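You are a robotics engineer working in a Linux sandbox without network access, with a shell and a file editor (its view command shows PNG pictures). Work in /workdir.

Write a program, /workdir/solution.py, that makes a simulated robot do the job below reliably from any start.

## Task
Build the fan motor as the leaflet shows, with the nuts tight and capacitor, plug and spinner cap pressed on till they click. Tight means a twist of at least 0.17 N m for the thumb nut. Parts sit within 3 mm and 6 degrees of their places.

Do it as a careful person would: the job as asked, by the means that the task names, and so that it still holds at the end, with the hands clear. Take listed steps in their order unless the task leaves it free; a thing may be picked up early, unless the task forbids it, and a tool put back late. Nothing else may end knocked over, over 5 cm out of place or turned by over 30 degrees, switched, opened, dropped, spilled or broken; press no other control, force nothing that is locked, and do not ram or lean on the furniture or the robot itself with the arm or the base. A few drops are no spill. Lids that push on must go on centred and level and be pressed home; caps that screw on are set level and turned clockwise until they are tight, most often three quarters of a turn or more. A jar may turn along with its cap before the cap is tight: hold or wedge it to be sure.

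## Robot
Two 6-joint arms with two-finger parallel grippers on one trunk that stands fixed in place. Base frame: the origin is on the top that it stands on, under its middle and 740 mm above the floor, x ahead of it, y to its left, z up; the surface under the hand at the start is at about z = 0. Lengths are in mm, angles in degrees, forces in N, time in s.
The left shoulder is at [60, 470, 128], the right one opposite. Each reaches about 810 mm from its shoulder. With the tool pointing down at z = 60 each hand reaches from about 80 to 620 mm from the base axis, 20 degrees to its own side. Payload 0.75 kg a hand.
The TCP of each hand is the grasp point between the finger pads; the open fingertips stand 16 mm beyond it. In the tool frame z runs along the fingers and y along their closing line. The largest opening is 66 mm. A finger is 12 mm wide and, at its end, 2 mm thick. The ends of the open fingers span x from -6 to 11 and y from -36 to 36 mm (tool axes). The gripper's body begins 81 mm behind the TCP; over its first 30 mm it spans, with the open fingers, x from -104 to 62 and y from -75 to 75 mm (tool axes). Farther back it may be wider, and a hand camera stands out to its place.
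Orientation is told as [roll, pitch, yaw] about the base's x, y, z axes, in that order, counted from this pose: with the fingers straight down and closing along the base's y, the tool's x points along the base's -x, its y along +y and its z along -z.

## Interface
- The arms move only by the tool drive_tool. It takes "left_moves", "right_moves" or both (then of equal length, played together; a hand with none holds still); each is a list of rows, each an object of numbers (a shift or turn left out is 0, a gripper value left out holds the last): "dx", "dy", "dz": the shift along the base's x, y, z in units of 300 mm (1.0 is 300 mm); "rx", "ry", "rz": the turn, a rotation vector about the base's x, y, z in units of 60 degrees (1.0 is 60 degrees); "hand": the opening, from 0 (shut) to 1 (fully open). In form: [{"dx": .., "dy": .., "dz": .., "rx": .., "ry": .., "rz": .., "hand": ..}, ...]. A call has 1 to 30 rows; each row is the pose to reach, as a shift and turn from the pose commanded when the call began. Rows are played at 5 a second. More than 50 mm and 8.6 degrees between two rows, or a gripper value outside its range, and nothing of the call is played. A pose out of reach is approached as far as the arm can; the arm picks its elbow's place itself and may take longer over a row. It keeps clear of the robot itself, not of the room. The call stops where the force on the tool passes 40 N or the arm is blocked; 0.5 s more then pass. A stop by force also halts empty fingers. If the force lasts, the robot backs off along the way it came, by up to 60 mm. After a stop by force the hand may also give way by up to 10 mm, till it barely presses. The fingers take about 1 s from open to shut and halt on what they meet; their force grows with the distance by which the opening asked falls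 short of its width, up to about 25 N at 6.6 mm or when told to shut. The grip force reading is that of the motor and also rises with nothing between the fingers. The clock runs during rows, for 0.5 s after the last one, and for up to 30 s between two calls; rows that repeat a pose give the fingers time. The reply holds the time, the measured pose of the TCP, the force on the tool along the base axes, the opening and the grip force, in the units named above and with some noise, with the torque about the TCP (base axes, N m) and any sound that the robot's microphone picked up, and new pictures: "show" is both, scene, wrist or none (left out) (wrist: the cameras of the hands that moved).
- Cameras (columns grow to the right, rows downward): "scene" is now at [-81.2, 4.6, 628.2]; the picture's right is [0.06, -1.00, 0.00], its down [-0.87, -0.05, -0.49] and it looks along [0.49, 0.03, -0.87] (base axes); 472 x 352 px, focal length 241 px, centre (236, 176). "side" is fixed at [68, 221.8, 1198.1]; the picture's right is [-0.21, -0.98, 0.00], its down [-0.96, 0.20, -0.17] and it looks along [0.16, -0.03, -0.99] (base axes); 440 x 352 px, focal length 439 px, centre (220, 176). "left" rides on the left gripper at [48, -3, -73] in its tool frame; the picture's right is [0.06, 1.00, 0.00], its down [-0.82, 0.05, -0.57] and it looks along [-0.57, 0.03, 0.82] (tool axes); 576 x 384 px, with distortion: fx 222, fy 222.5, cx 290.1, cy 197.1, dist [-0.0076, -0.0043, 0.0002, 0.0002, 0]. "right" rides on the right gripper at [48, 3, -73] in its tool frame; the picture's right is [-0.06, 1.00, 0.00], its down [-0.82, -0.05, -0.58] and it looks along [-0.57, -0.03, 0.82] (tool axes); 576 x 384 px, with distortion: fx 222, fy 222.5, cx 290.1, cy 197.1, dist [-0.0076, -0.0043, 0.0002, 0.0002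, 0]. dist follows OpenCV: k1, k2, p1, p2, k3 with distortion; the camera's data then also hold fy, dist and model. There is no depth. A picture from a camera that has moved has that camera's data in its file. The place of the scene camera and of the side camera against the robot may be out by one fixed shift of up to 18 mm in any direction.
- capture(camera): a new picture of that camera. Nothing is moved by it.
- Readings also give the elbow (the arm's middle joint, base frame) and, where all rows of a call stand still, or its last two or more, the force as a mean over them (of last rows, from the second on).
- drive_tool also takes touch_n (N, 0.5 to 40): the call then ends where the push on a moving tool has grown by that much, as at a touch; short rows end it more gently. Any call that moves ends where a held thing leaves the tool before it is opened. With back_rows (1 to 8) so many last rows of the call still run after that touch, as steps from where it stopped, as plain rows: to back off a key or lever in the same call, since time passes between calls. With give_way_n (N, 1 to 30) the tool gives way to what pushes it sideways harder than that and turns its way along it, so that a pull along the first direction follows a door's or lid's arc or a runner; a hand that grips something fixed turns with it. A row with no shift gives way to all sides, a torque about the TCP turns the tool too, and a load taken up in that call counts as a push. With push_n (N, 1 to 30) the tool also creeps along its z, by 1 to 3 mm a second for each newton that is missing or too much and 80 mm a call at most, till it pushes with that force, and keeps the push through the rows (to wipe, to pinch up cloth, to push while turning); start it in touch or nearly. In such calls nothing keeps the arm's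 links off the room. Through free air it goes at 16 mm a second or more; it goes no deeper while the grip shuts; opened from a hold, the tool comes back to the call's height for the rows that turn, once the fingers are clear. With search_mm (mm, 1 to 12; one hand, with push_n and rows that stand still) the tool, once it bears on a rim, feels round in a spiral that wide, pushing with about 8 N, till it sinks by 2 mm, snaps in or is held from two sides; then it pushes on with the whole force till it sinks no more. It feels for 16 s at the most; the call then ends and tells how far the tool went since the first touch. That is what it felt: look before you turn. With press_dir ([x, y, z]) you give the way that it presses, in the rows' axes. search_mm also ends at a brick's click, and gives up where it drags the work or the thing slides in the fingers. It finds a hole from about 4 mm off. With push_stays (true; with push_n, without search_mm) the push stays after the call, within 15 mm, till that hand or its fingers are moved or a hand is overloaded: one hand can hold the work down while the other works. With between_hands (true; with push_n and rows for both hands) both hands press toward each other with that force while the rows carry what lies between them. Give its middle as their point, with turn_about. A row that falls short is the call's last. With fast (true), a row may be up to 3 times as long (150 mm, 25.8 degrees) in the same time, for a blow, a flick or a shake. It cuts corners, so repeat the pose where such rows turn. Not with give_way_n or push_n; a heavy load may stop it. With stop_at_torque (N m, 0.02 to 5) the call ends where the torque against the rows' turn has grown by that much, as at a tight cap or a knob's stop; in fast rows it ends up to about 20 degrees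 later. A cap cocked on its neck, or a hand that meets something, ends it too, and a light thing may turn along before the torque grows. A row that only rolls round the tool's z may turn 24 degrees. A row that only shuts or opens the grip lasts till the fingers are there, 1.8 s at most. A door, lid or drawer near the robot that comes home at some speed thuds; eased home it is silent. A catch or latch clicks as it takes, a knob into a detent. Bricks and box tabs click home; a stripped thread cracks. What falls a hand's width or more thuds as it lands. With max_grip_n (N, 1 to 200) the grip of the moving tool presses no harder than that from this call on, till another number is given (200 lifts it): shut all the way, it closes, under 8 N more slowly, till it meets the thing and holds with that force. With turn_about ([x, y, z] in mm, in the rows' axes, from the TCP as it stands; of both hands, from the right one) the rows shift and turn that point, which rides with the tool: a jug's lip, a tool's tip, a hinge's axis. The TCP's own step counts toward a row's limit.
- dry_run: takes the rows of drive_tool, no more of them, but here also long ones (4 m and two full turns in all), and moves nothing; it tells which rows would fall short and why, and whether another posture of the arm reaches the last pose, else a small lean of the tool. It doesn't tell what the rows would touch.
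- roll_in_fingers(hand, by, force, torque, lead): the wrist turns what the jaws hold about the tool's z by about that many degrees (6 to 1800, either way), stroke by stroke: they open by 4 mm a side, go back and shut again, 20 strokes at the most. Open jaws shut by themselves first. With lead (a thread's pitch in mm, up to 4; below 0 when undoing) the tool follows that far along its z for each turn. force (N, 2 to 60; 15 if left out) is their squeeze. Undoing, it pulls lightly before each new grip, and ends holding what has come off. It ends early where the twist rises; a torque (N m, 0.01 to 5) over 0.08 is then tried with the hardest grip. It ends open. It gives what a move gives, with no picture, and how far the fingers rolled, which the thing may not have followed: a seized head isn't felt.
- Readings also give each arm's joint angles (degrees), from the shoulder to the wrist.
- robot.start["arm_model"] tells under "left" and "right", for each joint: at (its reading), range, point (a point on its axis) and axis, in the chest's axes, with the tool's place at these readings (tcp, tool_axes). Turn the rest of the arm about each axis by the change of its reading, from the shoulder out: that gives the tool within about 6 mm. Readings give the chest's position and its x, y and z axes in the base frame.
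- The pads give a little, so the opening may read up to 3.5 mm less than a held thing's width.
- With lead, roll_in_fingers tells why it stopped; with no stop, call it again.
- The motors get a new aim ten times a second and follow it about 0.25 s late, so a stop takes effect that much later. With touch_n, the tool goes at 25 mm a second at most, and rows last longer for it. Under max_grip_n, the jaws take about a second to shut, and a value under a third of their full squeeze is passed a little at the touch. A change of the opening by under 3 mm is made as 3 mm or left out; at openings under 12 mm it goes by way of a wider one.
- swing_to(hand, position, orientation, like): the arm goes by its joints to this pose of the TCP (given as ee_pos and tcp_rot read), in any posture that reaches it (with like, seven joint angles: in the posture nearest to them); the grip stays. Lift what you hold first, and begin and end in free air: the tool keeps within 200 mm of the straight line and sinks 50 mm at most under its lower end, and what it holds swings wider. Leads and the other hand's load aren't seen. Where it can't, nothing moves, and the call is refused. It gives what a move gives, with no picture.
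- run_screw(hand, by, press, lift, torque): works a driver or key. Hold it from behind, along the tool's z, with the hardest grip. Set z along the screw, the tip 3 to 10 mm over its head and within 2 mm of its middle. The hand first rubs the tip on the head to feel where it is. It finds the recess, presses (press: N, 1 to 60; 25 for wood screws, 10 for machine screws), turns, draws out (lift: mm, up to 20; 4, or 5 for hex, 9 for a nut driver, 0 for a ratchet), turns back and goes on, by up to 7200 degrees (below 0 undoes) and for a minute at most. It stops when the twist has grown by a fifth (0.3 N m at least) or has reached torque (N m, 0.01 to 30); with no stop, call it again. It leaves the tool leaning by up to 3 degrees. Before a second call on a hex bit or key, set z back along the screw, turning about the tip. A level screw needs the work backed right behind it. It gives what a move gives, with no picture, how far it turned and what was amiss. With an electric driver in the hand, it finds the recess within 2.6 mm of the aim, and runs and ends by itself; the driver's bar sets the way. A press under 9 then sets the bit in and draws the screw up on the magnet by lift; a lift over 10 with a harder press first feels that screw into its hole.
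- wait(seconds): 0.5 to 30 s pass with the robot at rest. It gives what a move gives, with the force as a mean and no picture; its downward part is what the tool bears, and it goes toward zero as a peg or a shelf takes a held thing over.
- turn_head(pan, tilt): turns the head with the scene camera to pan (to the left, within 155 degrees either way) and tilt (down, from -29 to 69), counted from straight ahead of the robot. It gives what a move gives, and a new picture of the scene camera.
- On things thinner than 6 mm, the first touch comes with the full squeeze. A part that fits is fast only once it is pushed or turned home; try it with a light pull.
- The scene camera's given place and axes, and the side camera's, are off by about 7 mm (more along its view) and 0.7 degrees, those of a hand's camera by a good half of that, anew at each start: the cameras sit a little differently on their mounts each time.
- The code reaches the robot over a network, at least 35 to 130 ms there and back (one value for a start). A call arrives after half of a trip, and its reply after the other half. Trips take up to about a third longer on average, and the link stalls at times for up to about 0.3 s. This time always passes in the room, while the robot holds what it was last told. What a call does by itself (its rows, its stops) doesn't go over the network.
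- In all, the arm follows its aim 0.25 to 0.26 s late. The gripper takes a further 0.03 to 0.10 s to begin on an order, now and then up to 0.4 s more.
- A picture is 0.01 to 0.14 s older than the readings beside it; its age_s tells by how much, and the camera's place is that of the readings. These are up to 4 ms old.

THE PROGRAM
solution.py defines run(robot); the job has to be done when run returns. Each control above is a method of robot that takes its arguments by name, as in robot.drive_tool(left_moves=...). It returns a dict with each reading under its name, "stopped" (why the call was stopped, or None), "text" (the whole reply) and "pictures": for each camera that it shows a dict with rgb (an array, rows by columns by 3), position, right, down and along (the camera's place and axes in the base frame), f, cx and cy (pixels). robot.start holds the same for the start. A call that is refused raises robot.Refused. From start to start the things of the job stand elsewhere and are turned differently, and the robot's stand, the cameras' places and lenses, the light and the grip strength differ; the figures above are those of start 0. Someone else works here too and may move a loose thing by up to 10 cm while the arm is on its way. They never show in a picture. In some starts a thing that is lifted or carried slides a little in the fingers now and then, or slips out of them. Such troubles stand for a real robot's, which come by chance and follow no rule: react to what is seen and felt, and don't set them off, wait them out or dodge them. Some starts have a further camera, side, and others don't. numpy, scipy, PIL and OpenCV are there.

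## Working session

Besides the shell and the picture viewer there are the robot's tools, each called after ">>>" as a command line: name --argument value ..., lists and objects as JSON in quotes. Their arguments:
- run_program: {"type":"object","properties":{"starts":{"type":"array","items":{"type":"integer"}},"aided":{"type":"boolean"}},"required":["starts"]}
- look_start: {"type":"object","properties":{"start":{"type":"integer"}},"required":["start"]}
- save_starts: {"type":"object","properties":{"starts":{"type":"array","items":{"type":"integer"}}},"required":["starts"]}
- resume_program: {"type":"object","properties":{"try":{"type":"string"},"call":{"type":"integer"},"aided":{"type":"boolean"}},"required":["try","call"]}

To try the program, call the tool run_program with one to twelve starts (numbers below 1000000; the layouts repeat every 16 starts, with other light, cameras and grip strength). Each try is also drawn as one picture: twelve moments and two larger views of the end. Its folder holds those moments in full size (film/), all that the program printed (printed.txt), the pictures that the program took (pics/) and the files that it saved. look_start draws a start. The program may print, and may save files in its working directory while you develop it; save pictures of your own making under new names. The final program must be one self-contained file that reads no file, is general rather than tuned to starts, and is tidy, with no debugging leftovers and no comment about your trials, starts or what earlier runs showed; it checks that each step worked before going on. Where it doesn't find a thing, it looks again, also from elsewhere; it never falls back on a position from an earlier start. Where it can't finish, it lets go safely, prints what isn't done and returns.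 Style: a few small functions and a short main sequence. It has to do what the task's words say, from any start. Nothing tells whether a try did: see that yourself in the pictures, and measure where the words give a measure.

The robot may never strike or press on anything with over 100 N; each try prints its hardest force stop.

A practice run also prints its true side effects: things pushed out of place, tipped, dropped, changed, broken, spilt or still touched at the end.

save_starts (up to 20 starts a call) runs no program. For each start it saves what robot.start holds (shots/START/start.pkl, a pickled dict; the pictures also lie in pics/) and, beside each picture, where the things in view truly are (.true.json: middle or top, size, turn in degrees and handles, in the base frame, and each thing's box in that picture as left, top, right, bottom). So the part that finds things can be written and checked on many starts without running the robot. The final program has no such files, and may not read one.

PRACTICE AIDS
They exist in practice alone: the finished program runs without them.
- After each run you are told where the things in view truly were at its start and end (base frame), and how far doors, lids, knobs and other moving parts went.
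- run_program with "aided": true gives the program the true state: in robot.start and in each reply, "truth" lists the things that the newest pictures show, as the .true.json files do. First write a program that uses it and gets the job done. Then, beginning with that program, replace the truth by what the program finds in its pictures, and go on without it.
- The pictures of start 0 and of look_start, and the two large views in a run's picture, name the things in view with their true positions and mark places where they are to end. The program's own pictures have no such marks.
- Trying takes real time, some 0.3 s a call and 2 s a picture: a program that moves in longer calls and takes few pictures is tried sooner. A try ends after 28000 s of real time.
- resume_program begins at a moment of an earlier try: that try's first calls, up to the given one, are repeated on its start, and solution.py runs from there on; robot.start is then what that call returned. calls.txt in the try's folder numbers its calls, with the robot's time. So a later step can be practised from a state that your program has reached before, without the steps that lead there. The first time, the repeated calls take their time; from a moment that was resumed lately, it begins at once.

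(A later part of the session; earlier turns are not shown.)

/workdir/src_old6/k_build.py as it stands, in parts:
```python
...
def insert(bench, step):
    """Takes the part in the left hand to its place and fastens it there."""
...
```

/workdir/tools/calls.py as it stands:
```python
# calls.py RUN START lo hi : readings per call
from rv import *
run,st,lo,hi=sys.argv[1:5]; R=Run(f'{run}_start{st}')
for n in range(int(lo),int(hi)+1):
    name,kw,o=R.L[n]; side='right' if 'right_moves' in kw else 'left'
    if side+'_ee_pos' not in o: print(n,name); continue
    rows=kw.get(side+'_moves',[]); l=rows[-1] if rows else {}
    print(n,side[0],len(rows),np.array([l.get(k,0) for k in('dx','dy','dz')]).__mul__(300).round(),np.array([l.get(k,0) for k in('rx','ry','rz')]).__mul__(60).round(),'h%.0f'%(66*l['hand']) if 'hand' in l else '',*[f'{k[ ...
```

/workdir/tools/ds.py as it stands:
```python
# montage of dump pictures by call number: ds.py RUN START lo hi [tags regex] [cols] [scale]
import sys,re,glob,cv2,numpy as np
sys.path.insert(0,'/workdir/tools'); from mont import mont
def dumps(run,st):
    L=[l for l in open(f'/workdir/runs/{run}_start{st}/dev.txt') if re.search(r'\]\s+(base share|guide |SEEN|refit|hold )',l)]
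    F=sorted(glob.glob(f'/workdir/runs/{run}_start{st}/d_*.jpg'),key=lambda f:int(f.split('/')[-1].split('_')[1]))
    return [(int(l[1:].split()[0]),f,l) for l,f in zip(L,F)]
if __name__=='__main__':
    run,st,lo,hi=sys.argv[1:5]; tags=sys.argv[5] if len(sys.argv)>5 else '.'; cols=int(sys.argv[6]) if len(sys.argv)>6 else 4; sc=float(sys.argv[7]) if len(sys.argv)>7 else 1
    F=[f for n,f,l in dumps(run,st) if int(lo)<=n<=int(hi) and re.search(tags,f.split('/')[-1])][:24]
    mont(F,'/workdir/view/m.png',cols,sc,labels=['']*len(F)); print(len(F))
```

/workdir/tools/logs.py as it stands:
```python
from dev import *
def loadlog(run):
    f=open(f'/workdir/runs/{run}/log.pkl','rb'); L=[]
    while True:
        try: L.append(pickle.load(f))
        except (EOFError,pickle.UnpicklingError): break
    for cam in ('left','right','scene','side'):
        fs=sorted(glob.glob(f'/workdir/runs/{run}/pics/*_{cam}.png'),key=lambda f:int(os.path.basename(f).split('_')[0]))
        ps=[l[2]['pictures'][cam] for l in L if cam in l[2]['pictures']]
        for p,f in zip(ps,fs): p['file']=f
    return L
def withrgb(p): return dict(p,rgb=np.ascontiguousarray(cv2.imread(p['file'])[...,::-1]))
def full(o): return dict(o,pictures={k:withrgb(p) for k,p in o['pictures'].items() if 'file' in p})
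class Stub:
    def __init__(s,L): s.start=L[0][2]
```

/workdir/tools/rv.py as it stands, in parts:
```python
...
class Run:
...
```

```bash
cd /workdir && grep -h "SEEN capacitor" runs/0*/dev.txt | grep TRUE | cut -c1-190 | tail -12; echo; grep -H "SEEN capacitor" runs/02[14]*/dev.txt | cut -c6-170; echo; grep -H "SEEN plug" runs/024*/dev.txt | cut -c6-170;  grep -n "CAPACITOR\|PLUG" src/c_models.py src/k_build.py
```

```text
[812 1992s]  SEEN capacitor released at -1.9 [0.94 0.94 0.7 ] [-0.43  1.7   0.12  4.47  0.96  0.17] OFF TRUE [-4.  48.4 15.1] tilt 2
[1138 2521s]  SEEN capacitor released at -1.5 [0.74] [ 0.22  1.46  0.04  3.37 -0.03 -0.06] sits TRUE [-1.8 55.7 11.6] tilt 178
[885 2202s]  SEEN capacitor released at -1.2 [0.78] [-0.74  1.75  0.03  3.63  0.85 -0.35] sits TRUE [-0.8 -0.2 -0.7] tilt 1
[1311 2770s]  SEEN capacitor released at -1.8 [0.72 0.73 0.5 ] [ 0.36  1.99  0.15  5.83 -1.1   0.27] OFF TRUE [-3.6 53.9 14.5] tilt 2
[903 2235s]  SEEN capacitor released at -0.2 [0.85 0.85 0.59] [-0.42  2.19  0.19  4.58  2.18 -0.39] OFF TRUE [ 4.3 -3.8 -0.6] tilt 2
[744 1802s]  SEEN capacitor released at -1.5 [0.66] [-0.14  0.76  0.25  2.63  0.82 -0.3 ] sits TRUE [-2.6 53.5 14.5] tilt 2
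[880 2137s]  SEEN capacitor released at -1.6 [0.73] [-0.01  1.62  0.07  4.14 -0.14 -0.13] sits TRUE [  7.  -31.9 -34.2] tilt 0
[1035 2449s]  SEEN capacitor released at -0.5 [0.83] [-0.04  1.98  0.25  4.27  0.84 -0.24] sits TRUE [-0.2 52.1 14.4] tilt 2
[964 2314s]  SEEN capacitor released at -1.1 [0.58] [-0.15  1.29 -0.04  3.29  0.5   0.17] sits TRUE [ 3.5 -1.8 -0.7] tilt 0
[1098 2553s]  SEEN capacitor released at -1.5 [0.77] [-0.25  1.57  0.24  3.56 -0.67 -0.02] sits TRUE [-0.1 -0.6 -0.4] tilt 2
[957 2323s]  SEEN capacitor released at -0.7 [0.69] [ 0.27  1.74  0.12  4.47 -0.02  0.76] sits TRUE [ 0.8 51.9 14. ] tilt 2
[903 2105s]  SEEN capacitor released at -0.4 [0.77 0.71 0.75] [-0.8  -3.5  -0.01 -7.05  2.98 -0.81] OFF TRUE [-2.  53.2 14.5] tilt 2

021_start101/dev.txt:[1315 2925s]  SEEN capacitor released at -1.0 [0.84] [-0.64  0.62  0.27  1.63  1.54 -0.85] sits 
021_start104/dev.txt:[2775 5266s]  SEEN capacitor released at -1.3 [0.86 0.86 0.78] [-0.35  2.35  0.06  5.12  1.65 -0.24] OFF 
021_start89/dev.txt:[1296 2757s]  SEEN capacitor released at -1.4 [0.89 0.88 0.76] [ 0.14  2.41  0.08  5.42 -0.48 -0.38] OFF 
021_start90/dev.txt:[1588 3418s]  SEEN capacitor released at 0.7 [0.85] [-0.01  1.97  0.36  4.46 -0.26  0.28] sits 
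021_start91/dev.txt:[2655 5206s]  SEEN capacitor released at -0.9 [0.71] [-0.01 -0.27  0.18 -0.35  1.06 -0.58] sits 
021_start92/dev.txt:[2164 4359s]  SEEN capacitor released at -0.3 [0.85] [-0.15  1.09  0.23  3.07  1.07 -0.05] sits 
021_start93/dev.txt:[870 2109s]  SEEN capacitor released at -0.8 [0.67] [-0.63  1.03 -0.07  2.11  2.68 -0.84] sits 
021_start94/dev.txt:[3479 6706s]  SEEN capacitor released at 1.1 [0.21 0.19 0.44] [-6.22  1.82  7.22 -9.11 -0.11 -2.72] OFF 
021_start95/dev.txt:[1384 3095s]  SEEN capacitor released at 2.7 [0.64 0.6  0.56] [  0.02   4.5    0.03 -10.44   0.82   2.99] OFF 
021_start95/dev.txt:[1394 3109s]  SEEN capacitor released at -2.4 [0.39 0.41 0.38] [-0.04  2.5  -0.13 -2.75  3.97  2.05] OFF 
021_start96/dev.txt:[1547 3152s]  SEEN capacitor released at -0.5 [0.79] [ 0.37  1.39  0.4   3.   -0.29  0.3 ] sits 
021_start98/dev.txt:[2887 5463s]  SEEN capacitor released at -1.3 [0.64 0.74 0.62] [-0.36 -6.03 -4.03 -9.29 -0.7   0.18] OFF 
024_start100/dev.txt:[798 1952s]  SEEN capacitor released at -1.0 [0.85 0.79 0.73] [-0.21  2.19  0.12  5.36  1.66 -0.45] OFF 
024_start102/dev.txt:[893 2101s]  SEEN capacitor released at -1.0 [0.91 0.92 0.7 ] [-0.35  1.92  0.36  5.02 -0.6  -0.18] OFF 
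024_start103/dev.txt:[880 2095s]  SEEN capacitor released at -0.8 [0.7] [ 0.    1.53  0.06  3.6   0.48 -0.15] sits 
024_start105/dev.txt:[908 2082s]  SEEN capacitor released at -1.3 [0.95 0.95 0.85] [-0.25  1.99  0.17  4.82  0.53 -0.39] OFF 
024_start106/dev.txt:[951 2297s]  SEEN capacitor released at -2.3 [0.83 0.83 0.83] [-0.15  2.54  0.16  5.78  0.35 -0.78] OFF 
024_start107/dev.txt:[798 1939s]  SEEN capacitor released at -1.6 [0.84 0.84 0.64] [ 0.04  1.87 -0.14  4.54  0.17 -0.25] OFF 
024_start109/dev.txt:[941 2279s]  SEEN capacitor released at -1.9 [0.78] [-0.53  0.84  0.21  2.45  1.38 -0.36] sits 
024_start112/dev.txt:[820 1913s]  SEEN capacitor released at -0.1 [0.91 0.88 0.75] [-0.03  1.97  0.31  4.51  0.55 -0.39] OFF 
024_start114/dev.txt:[878 2086s]  SEEN capacitor released at -1.0 [0.85 0.9  0.77] [ 0.02 -3.49  0.11 -7.76  1.05 -0.57] OFF 
024_start126/dev.txt:[1148 2430s]  SEEN capacitor released at -0.9 [0.86 0.87 0.82] [ 0.2   2.07  0.14  4.24  0.23 -0.06] OFF 
024_start127/dev.txt:[863 2169s]  SEEN capacitor released at -0.9 [0.74] [-0.18  1.5  -0.04  3.57  0.55  0.45] sits 

024_start100/dev.txt:[755 1849s]  SEEN plug released at -1.3 [1.16] [-0.87  0.68  0.06  1.25  1.54  0.69] sits 
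024_start102/dev.txt:[855 1994s]  SEEN plug released at -0.5 [1.19] [-1.05  0.42  0.06  0.55  2.24  1.18] sits 
024_start103/dev.txt:[826 1970s]  SEEN plug released at -0.4 [1.12] [0.2  0.44 0.15 0.61 0.58 0.56] sits 
024_start105/dev.txt:[861 1979s]  SEEN plug released at -2.7 [1.2] [-0.96  0.05  0.08 -0.06  1.53  1.12] sits 
024_start106/dev.txt:[880 2119s]  SEEN plug released at -1.2 [1.13] [-1.18  0.51  0.06  0.88  2.31  0.36] sits 
024_start107/dev.txt:[747 1816s]  SEEN plug released at -1.0 [1.11] [-0.48  0.19  0.25  0.51  1.71  0.25] sits 
024_start109/dev.txt:[887 2134s]  SEEN plug released at -1.3 [1.1] [-0.82  0.33  0.1   0.74  1.8   0.8 ] sits 
024_start112/dev.txt:[779 1811s]  SEEN plug released at -0.2 [1.19] [ 0.51  0.26  0.07 -0.17 -1.57 -0.37] sits 
024_start114/dev.txt:[822 1953s]  SEEN plug released at -0.5 [1.05] [ 0.2   0.56  0.13  0.76 -0.07 -0.06] sits 
024_start126/dev.txt:[1105 2322s]  SEEN plug released at -0.4 [1.14] [ 0.68  0.17  0.14  0.17 -1.67 -0.9 ] sits 
024_start127/dev.txt:[830 2086s]  SEEN plug released at -0.9 [1.17] [ 0.62  0.29  0.14  0.24 -1.46 -0.75] sits 
src/c_models.py:141:PLUG = Kind('plug', box(-11.85, 11.85, -5.75, 5.75, 0.15, 27.85, 'white'), 2, rests=(-Z, Z, X, Y),
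src/c_models.py:143:CAPACITOR = Kind('capacitor', capacitor_model(), 2, rests=(-Z, Z, X, Y))
src/c_models.py:147:BOXES = PLUG, CAPACITOR
src/k_build.py:18:    Step(PLUG, shift(0, 85, 24.1), None, [9], 3.5, 8),
src/k_build.py:19:    Step(CAPACITOR, shift(0, -85, 24.1), None, [8.5], 3.5, 8),
src/k_build.py:24:CLICKING = PLUG, CAPACITOR, CAP
```

```bash
cd /workdir && python3 tools/calls.py 024 127 179 186 j | cut -c1-240; awk -F'[][ ]' '$2>=176 && $2<=186' runs/024_start127/dev.txt | cut -c1-170; sed -n '/^def via/,$p' src/h_plan.py; python3 tools/ds.py 024 114 870 880 built 2 1.3
```

```text
179 l 2 [ 0.  1. 11.] [-1. -1.  0.]  -> [433.1, 60.6, 30.3] [  2.   0. 180.] F [ 2. -2. -1.] T -0.01 gap 35.6   [47.3, 45.4, 0.0, 57.3, 0.9, 75.5, -133.3]
180 l 2 [-1.  1.  1.] [ 0. -0.  0.]  -> [432.5, 61.3, 32.9] [  2.   1. 180.] F [ 4. -6. -1.] T 0.04 gap 35.6   [47.3, 44.8, 0.0, 58.0, 0.9, 75.2, -133.3]
181 l 2 [0 0 0] [0 0 0] h0 -> [432.1, 62.1, 33.7] [  2.   1. 180.] F [ 3. -4.  0.] T 0.03 gap 12.6   [47.3, 44.5, 0.0, 58.5, 0.9, 75.0, -133.3]
182 l 6 [-2.  2. 36.] [-0.  0. -0.]  -> [429.4, 66.1, 63.2] [  1.   0. 180.] F [-1.  1. -4.] T 0.0 gap 12.6   [47.3, 42.5, 0.0, 56.2, 0.7, 80.0, -133.4]
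183 l 22 [-125.  -32.  120.] [-1.  3. 30.]  -> [429.7, 66.5, 194.4] [  1.   0. 178.] F [-2.  3. -2.] T 0.0 gap 12.6   [47.3, 50.3, 0.0, 16.0, 0.5, 112.6, -134.1]
184 l 22 [-120.  -41. -144.] [-0.  3. 32.]  -> [310.9, 26.0, 59.2] [   1.   -1. -150.] F [ 1. -1.  1.] T -0.03 gap 12.6   [60.1, 33.9, 0.0, 72.5, 1.2, 72.1, -90.3]
185 l 1 [0. 0. 0.] [0. 0. 0.]  -> [310.2, 26.3, 57.6] [   1.   -1. -150.] F [-0.  0.  0.] T 0.0 gap 12.6   [60.2, 34.0, 0.0, 72.6, 1.0, 72.0, -90.1]
186 l 2 [  1.   2. -10.] [ 0.  0. -1.]  -> [309.7, 28.0, 50.0] [   1.   -1. -150.] F [ 2. -1.  0.] T 0.02 gap 12.6   [60.1, 34.4, 0.0, 73.6, 1.1, 70.9, -90.8]
[177 616s]     trim off [-0.53 -2.12 -0.11] tilt [-0.06  0.28 -0.08] lead [-0.09  1.57 -0.4   0.08  0.32  0.2 ] push 1.9
[178 617s]     trim off [-0.51 -0.81  3.26] tilt [ 0.44  0.37 -0.25] lead [ 0.01 -0.03 -0.61  0.26  0.09 -0.11] push 0.5
[179 618s]     trim off [ 0.08 -1.53  2.64] tilt [ 0.34  0.38 -0.25] lead [-0.02 -1.17 -0.26  0.07 -0.02 -0.04] push -1.4
[180 619s]    at grip [-0.75 -2.3   0.15 -0.65  0.56 -0.24] push -1.0
[181 621s]    gripped gap 12.6 (width 13.2) force 32.8
[182 623s]    hold red pole gap 12.6 len 1431 [0.36] [-0.15  0.27 -0.01 -0.54 -0.31  0.82] 
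[182 623s]   put red pole cost 7.071145035783252 at [309.88  35.3   26.18] axis [0.87 0.5  0.  ]
[183 629s] REFUSED row 1 steps farther than a row can; nothing moved
[183 629s] MISHAP a move was refused (row 1 steps farther than a row can; nothing moved) None
[183 629s]   put red pole cost 7.125049802074441 at [309.88  35.3   26.18] axis [0.87 0.5  0.  ]
[185 640s]    hold red pole gap 12.6 len 1432 [0.32] [ 0.03  0.15 -0.11 -0.55  0.03 -0.31] 
def via(arm, end, height, pull):
    """The highest tool pose within reach, up to a height, over a spot so many mm nearer the shoulder than a pose."""
    inward = pull * unit((arm.shoulder - end[:3, 3]) * [1, 1, 0])
    rungs = np.array([shift(*inward + up * Z) @ end for up in np.linspace(max(height - end[2, 3], 0), 0, 12)] + [end])
    joints, spare = arm.solve(rungs)
    fine = (spare > 0) & (np.abs(joints[:, 5] - joints[-1, 5]) < 90)
    return rungs[fine.argmax()] if fine.any() else end


def route(arm, goal, relief, floor):
    """Joint angles along a short way to a tool pose that keeps the hand and its load clear of things, and that
    crosses the table no lower than the floor. Near the mast it may swing out round it."""
    points = np.concatenate([points + ways * arm.gap for _, points, ways in HAND]
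                            + ([apply(arm.load.at, arm.load.kind.hull)] if arm.load else []))
    ends, best = (arm.tool, goal), (np.inf, None)
    swings = (0, 10, 22) if max(arm.joints[0], arm.solve(goal)[0][0]) > 78 else (0,)
    for detour, height, pull, swing in sorted((height + 2 * pull + 6 * swing, height, pull, swing) for height in range(0, 360, 30)
                                              for pull in (0, 30, 90) for swing in swings):
        if detour / 100 > best[0] or 0 < height <= min(end[2, 3] for end in ends):
            continue
        first, second = (via(arm, end, height, pull) for end in ends)
        up, joints = arm.line(first, arm.joints), arm.solve(second)[0]
        count = int(max(np.abs(joints - up[-1]).max() / 5, np.linalg.norm(first - second) / 15, swing)) + 2
        across = np.linspace(up[-1], joints, count)
        across[:, 0] -= swing * np.sin(np.linspace(0, np.pi, count))
        path = up + list(across) + arm.line(goal, joints)
        spots = apply(np.array([arm.chain(angles)[0] for angles in path]), points)
        cost = detour / 100 + sum(weight * np.any(relief.under(spots, margin) + margin > spots[..., 2], axis=1).sum()
                                  for margin, weight in ((0, 30), (6, 3), (13.5, 0.5)))
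        if np.linalg.norm((ends[0] - goal)[:2, 3]) > 40:
            too_low = (floor - spots[len(up):len(up) + count, :, 2].min(axis=1)).clip(0)
            cost += too_low.max() / 50 + too_low.mean() / 20
        best = min(best, (cost, path), key=lambda pair: pair[0])
    return best[1]


def resting(kind):
    """The poses in which a kind of thing can be set down with its middle over the origin; the upright ones first."""
    alike = kind.alike[::ROUND // 2] if kind.round else kind.alike
    turned = [rest @ same for rest in kind.rests for same in alike]
    poses = [shift(*-apply(at, kind.middle)[:2], -apply(at, kind.hull)[:, 2].min()) @ at for at in turned]
    return np.array(poses), np.arange(len(poses)) < len(alike)


def free_spots(arms, relief, radius, near):
    """Poses on flat tops with room for a thing of this radius that these arms reach, and what each costs."""
    flat = (relief.heights < 12.5) & (cv2.dilate(relief.heights, None) == cv2.erode(relief.heights, None))
    grid = np.mgrid[110:440:6, -150:440:6, :1].reshape(3, -1).T * 1.0
    room = cv2.distanceTransform(np.uint8(flat), cv2.DIST_L2, 5)[relief.cells(grid)] * relief.CELL - radius
    cost = np.where(room > 3, (45 - room).clip(0) / 20, np.inf) + np.linalg.norm(grid - near, axis=1) / 300
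    cost += sum(relief.under(grid, margin) > 95 for margin in (60, 110))
    for arm in arms:
        reach = np.linalg.norm((grid - arm.shoulder)[:, :2], axis=1)
        cost += ((reach - 520).clip(0) / 50) ** 2 + (260 - reach).clip(0) / 30
    chosen = []
    while len(chosen) < 10 and np.isfinite(cost.min()):
        spot = grid[cost.argmin()]
        chosen.append((shift(*spot[:2], relief.under(spot)), cost.min()))
        cost[np.linalg.norm(grid - spot, axis=1) < 35] = np.inf
    if not chosen:
        raise Unfinished('there is no free spot to put a part down')
    return map(np.array, zip(*chosen))
1
```

View /workdir/view/m.png

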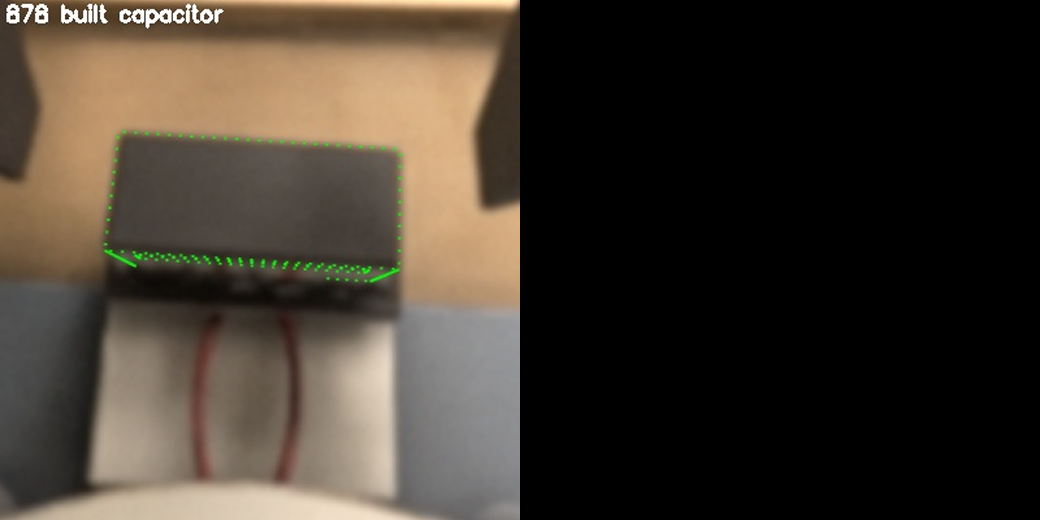

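```bash
cd /workdir && python3 - <<'EOF'
import sys; sys.path.insert(0,'/workdir/tools')
from rv import *
R=Run('024_start127'); print(R.L[183][2]['text'][:500]); print(R.L[183][2]['stopped'])
import collections
for d in sorted(glob.glob('/workdir/runs/02[14]_start*')):
    L=loadlog(d.split('/')[-1]); print(d[-8:],[(n,o['text'].split('\n')[0][:0]) for n,(nm,kw,o) in enumerate(L) if 'out of reach' in o.get('text','')][:12])
EOF
awk -F'[][ ]' '$2>=805 && $2<=1075' runs/024_start126/dev.txt | grep -E "ROLLED|gripped|STOP|SEEN|MISHAP|STEP" | cut -c1-170
```

```text
time_s: 629.3
left_ee_pos: [429.7, 66.5, 194.4]
left_tcp_rot: [1.1, 0.4, 178.4]
left_ft_force: [-2.2, 3.4, -1.6]
left_wrist_torque: [-0.12, -0.04, 0.0]
left_finger_gap: 12.6
left_finger_force: 32.9
left_joint angles: [47.3, 50.3, 0.0, 16.0, 0.5, 112.6, -134.1]
left_elbow: [242.2, 272.0, 273.9]
left hand out of reach, approached as far as the arm can: row 12 (row 12: the arm is stretched; short by 16.0 mm and 2.0 degrees)
right_ee_pos: [243.2, -395.2, 257.0]
right_tcp_rot: [5.0, 0.4, 16.1]
right_
None
start101 []
start104 []
_start89 []
_start90 []
_start91 []
_start92 []
_start93 []
_start94 [(2630, ''), (2632, ''), (3221, ''), (3263, ''), (3460, ''), (3480, '')]
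_start95 []
_start96 []
_start97 [(1078, ''), (1095, ''), (1234, '')]
_start98 [(140, ''), (142, '')]
start100 []
start102 []
start103 []
start105 []
start106 []
start107 []
start108 []
start109 []
start112 []
start114 []
start126 []
start127 [(183, '')]
[805 1777s]  SEEN thumb nut released at 5.6 [1.08 1.05 1.05] [-0.53  0.49  4.83 -0.62 -0.32 -0.49] OFF 
[815 1790s]    gripped [ 0.01 -0.69  1.62] gap 21.3 force 17.8 [-0.14, -0.11, -0.04] [-1.6, 4.2, -0.4]
[817 1794s]   ROLLED fast [-1.01  1.01 11.34] roll -159.1 gap 20.6 [0.03, -0.05, 0.04] [1.1, -1.4, -1.3] None 
[823 1803s]    gripped [ 0.1  -0.78 -0.63] gap 20.8 force 15.3 [0.07, 0.11, 0.0] [2.4, -5.2, 2.5]
[825 1808s]   ROLLED fast [-0.25  0.25  9.17] roll -159.1 gap 20.7 [-0.12, -0.07, 0.0] [0.7, -1.9, 0.1] None 
[828 1814s]    gripped [ 0.18 -0.09  0.24] gap 20.7 force 14.1 [-0.07, -0.01, 0.0] [0.8, 0.9, -0.4]
[830 1818s]   ROLLED fast [ 0.32 -0.18  9.78] roll -159.1 gap 20.7 [-0.05, -0.15, 0.0] [-2.5, 5.1, 0.1] None 
[835 1826s]    gripped [-0.01 -1.77  0.71] gap 20.7 force 15.5 [-0.05, -0.07, -0.02] [1.1, -3.1, -3.2]
[837 1832s]   ROLLED fast [-1.2   0.8  14.14] roll -158.9 gap 20.6 [0.11, 0.01, 0.03] [1.0, -3.0, 1.8] None 
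[844 1842s]    gripped [-0.17 -1.    0.53] gap 20.7 force 15.1 [0.15, -0.03, 0.0] [3.1, -4.2, -0.6]
[846 1845s]    STOP stopped in row 10 (left hand): the held thing left the tool; the commanded pose is now the measured one
[846 1845s]   ROLLED fast [-0.65  0.66 17.71] roll -45.0 gap 16.1 [0.07, 0.07, 0.01] [0.8, -2.1, 0.7] None 
[855 1855s]    gripped [-0.09 -0.26 -0.37] gap 21.1 force 33.1 [0.05, -0.01, -0.01] [-0.6, 0.0, 7.3]
[857 1861s]   ROLLED slow [-0.42 -0.23  5.5 ] roll -96.0 gap 20.6 [-0.22, -0.05, 0.02] [-4.3, 6.2, -2.6] None 
[864 1869s]    gripped [-0.02  0.16 -1.58] gap 20.6 force 32.8 [0.02, 0.07, 0.03] [0.9, 0.9, 3.8]
[866 1875s]   ROLLED slow [-0.36 -0.27  4.16] roll -95.7 gap 20.4 [-0.19, -0.02, 0.04] [1.1, -0.4, 2.2] None 
[871 1883s]    gripped [-0.13 -0.45  0.05] gap 22.1 force 21.4 [-0.04, -0.04, -0.01] [2.6, -4.4, -6.2]
[873 1887s]   ROLLED fast [-0.28  0.27  9.68] roll -159.1 gap 22.1 [-0.19, 0.01, 0.04] [3.1, -2.6, 0.0] None 
[878 1895s]    gripped [-0.44  1.15 -0.65] gap 21.8 force 20.4 [0.09, 0.0, 0.0] [4.0, -8.3, -1.1]
[880 1899s]   ROLLED fast [-0.62  0.38  9.55] roll -159.1 gap 20.7 [0.0, 0.07, 0.06] [3.9, -8.7, 0.0] None 
[885 1907s]    gripped [-0.5   0.88 -0.67] gap 20.7 force 14.6 [0.11, 0.07, -0.03] [2.7, -5.3, 1.4]
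[887 1909s]    STOP stopped in row 3 (left hand): the torque grew by the amount asked; the commanded pose is now the measured one
[887 1909s]   ROLLED fast [-0.02 -0.06  9.45] roll 147.0 gap 21.0 [-0.04, -0.13, -0.12] [-1.0, 0.3, -0.4] None 
[893 1918s]    gripped [ 0.31 -1.37  1.63] gap 21.4 force 32.7 [0.11, 0.06, 0.04] [-1.1, 0.4, -0.3]
[895 1921s]    STOP stopped in row 5 (left hand): the torque grew by the amount asked; the commanded pose is now the measured one
[895 1921s]   ROLLED slow [-0.07  0.28  7.78] roll -54.2 gap 21.4 [0.04, -0.07, -0.06] [0.5, -2.7, 3.2] None 
[897 1923s]    STOP stopped in row 4 (left hand): the torque grew by the amount asked; the commanded pose is now the measured one
[897 1923s]   ROLLED more [-0.07  0.33  7.82] roll -57.8 gap 21.4 [0.06, -0.04, -0.09] [0.7, -1.2, 1.4] None 
[899 1926s]  SEEN thumb nut released at 0.0 [0.91] [-0.22  0.51 -1.56 -0.52 -0.21 -1.06] sits 
[899 1926s] STEP 13 thumb nut cpu 223 
[909 1951s]    gripped gap 21.8 (width 23.0) force 33.0
[926 1995s]    gripped gap 20.6 (width 23.0) force 33.6
[945 2029s]  SEEN thumb nut released at 5.6 [1.14 1.07 1.1 ] [ 0.26 -0.1   5.4  -0.36  0.32  1.01] OFF 
[959 2047s]    gripped [ 0.3  -0.33  0.05] gap 20.7 force 14.9 [-0.11, -0.19, 0.04] [-3.2, 4.3, -9.7]
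[961 2051s]   ROLLED fast [-0.13  0.25  9.58] roll -159.0 gap 20.6 [0.19, -0.09, 0.02] [4.4, -6.0, 0.0] None 
[966 2059s]    gripped [ 0.03 -0.26 -0.17] gap 20.8 force 12.3 [0.12, 0.13, 0.02] [6.7, -8.5, 0.9]
[968 2065s]   ROLLED fast [ 0.16  0.47 15.83] roll -159.7 gap 20.6 [-0.07, -0.1, 0.05] [-2.5, 3.0, -5.1] None 
[976 2076s]    gripped [-0.78  1.91 -4.34] gap 20.8 force 14.4 [0.12, 0.04, 0.01] [5.6, -8.2, -0.6]
[978 2081s]   ROLLED fast [-0.67 -0.99  5.5 ] roll -159.6 gap 20.7 [-0.15, -0.13, 0.01] [-0.1, 1.0, -5.1] None 
[985 2091s]    gripped [-0.91  2.3   1.61] gap 20.7 force 15.3 [0.08, 0.07, 0.03] [8.0, -7.4, -0.8]
[987 2096s]   ROLLED fast [-0.93 -0.95 12.  ] roll -159.2 gap 20.8 [-0.16, -0.13, 0.0] [-1.3, 2.6, -5.6] None 
[992 2105s]    gripped [ 0.11 -0.24 -0.77] gap 20.7 force 15.1 [0.07, 0.12, -0.02] [2.8, -4.6, 11.7]
[994 2109s]   ROLLED fast [-0.09  0.23  8.38] roll -159.4 gap 20.7 [0.04, 0.09, 0.01] [3.5, -4.4, 2.2] None 
[998 2116s]    gripped [-0.21 -0.23 -0.64] gap 20.8 force 13.9 [-0.02, 0.01, -0.06] [3.2, -3.6, 0.3]
[1000 2121s]    STOP stopped in row 12 (left hand): the held thing left the tool; the commanded pose is now the measured one
[1000 2121s]   ROLLED fast [ 0.38 -0.76 14.59] roll -96.6 gap 19.5 [-0.09, -0.05, 0.03] [-1.3, 0.6, -0.6] None 
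[1009 2132s]    gripped [ 1.93 -0.97 -1.06] gap 21.3 force 32.8 [-0.13, 0.02, 0.02] [-2.3, 4.7, 3.3]
[1011 2138s]   ROLLED slow [2.54 1.26 4.66] roll -14.7 gap 20.4 [0.19, 0.31, 0.04] [3.4, -5.5, 9.6] None 
[1017 2145s]    gripped [ 0.92  0.12 -0.78] gap 20.2 force 32.6 [0.16, 0.09, -0.01] [0.7, -0.3, 6.1]
[1019 2151s]   ROLLED slow [0.37 0.39 5.24] roll -13.9 gap 20.2 [0.25, 0.22, 0.05] [2.4, -3.4, 8.2] None 
[1024 2158s]    gripped [-0.38  0.87 -0.83] gap 21.1 force 17.8 [0.15, -0.01, 0.05] [6.4, -7.3, 1.6]
[1026 2161s]    STOP stopped in row 10 (left hand): the held thing left the tool; the commanded pose is now the measured one
[1026 2161s]   ROLLED fast [ 0.86 -0.88 16.33] roll -25.1 gap 16.8 [-0.14, -0.05, 0.0] [-5.5, 6.1, -2.9] None 
[1032 2168s]    gripped [-1.12 -0.14  0.68] gap 21.6 force 33.2 [-0.1, -0.02, -0.05] [-5.4, 7.8, 0.1]
[1034 2174s]   ROLLED slow [-3.03 -1.14  6.32] roll -11.2 gap 20.6 [0.02, 0.14, 0.03] [4.9, -0.8, 7.4] None 
[1042 2183s]    gripped [-0.4   0.32 -3.2 ] gap 20.4 force 33.3 [-0.14, 0.06, -0.03] [1.3, -1.6, 0.1]
[1044 2190s]   ROLLED slow [-0.56  0.03  2.69] roll -12.5 gap 20.2 [-0.33, 0.07, 0.13] [0.9, -0.4, 0.1] None 
[1051 2199s]    gripped [0.13 0.36 3.08] gap 20.8 force 13.5 [-0.05, -0.09, 0.09] [-5.5, 6.3, -0.1]
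[1053 2200s]    STOP stopped in row 1 (left hand): the held thing left the tool; the commanded pose is now the measured one
[1053 2200s]   ROLLED fast [-0.3  -0.03 14.77] roll 155.3 gap 19.6 [0.09, 0.04, -0.01] [0.7, -1.2, 0.9] None 
[1060 2209s]    gripped [ 1.25 -0.29 -1.71] gap 20.4 force 32.5 [0.13, 0.05, -0.04] [2.1, -0.9, 8.2]
[1062 2212s]    STOP stopped in row 6 (left hand): the torque grew by the amount asked; the commanded pose is now the measured one
[1062 2212s]   ROLLED slow [0.1  0.54 4.24] roll 21.7 gap 20.2 [-0.05, 0.16, -0.16] [3.4, -3.4, 5.3] None 
[1064 2216s]    STOP stopped in row 6 (left hand): the torque grew by the amount asked; the commanded pose is now the measured one
[1064 2216s]   ROLLED more [0.1  0.46 4.35] roll 14.8 gap 20.2 [0.2, -0.06, -0.1] [2.3, -2.6, 5.2] None 
[1066 2219s]  SEEN thumb nut released at 0.0 [0.93] [-0.58  0.42 -0.65 -0.13 -0.34  0.04] sits 
[1066 2219s] STEP 14 plug cpu 235 
[1075 2247s]    gripped gap 22.8 (width 24.0) force 32.5
```

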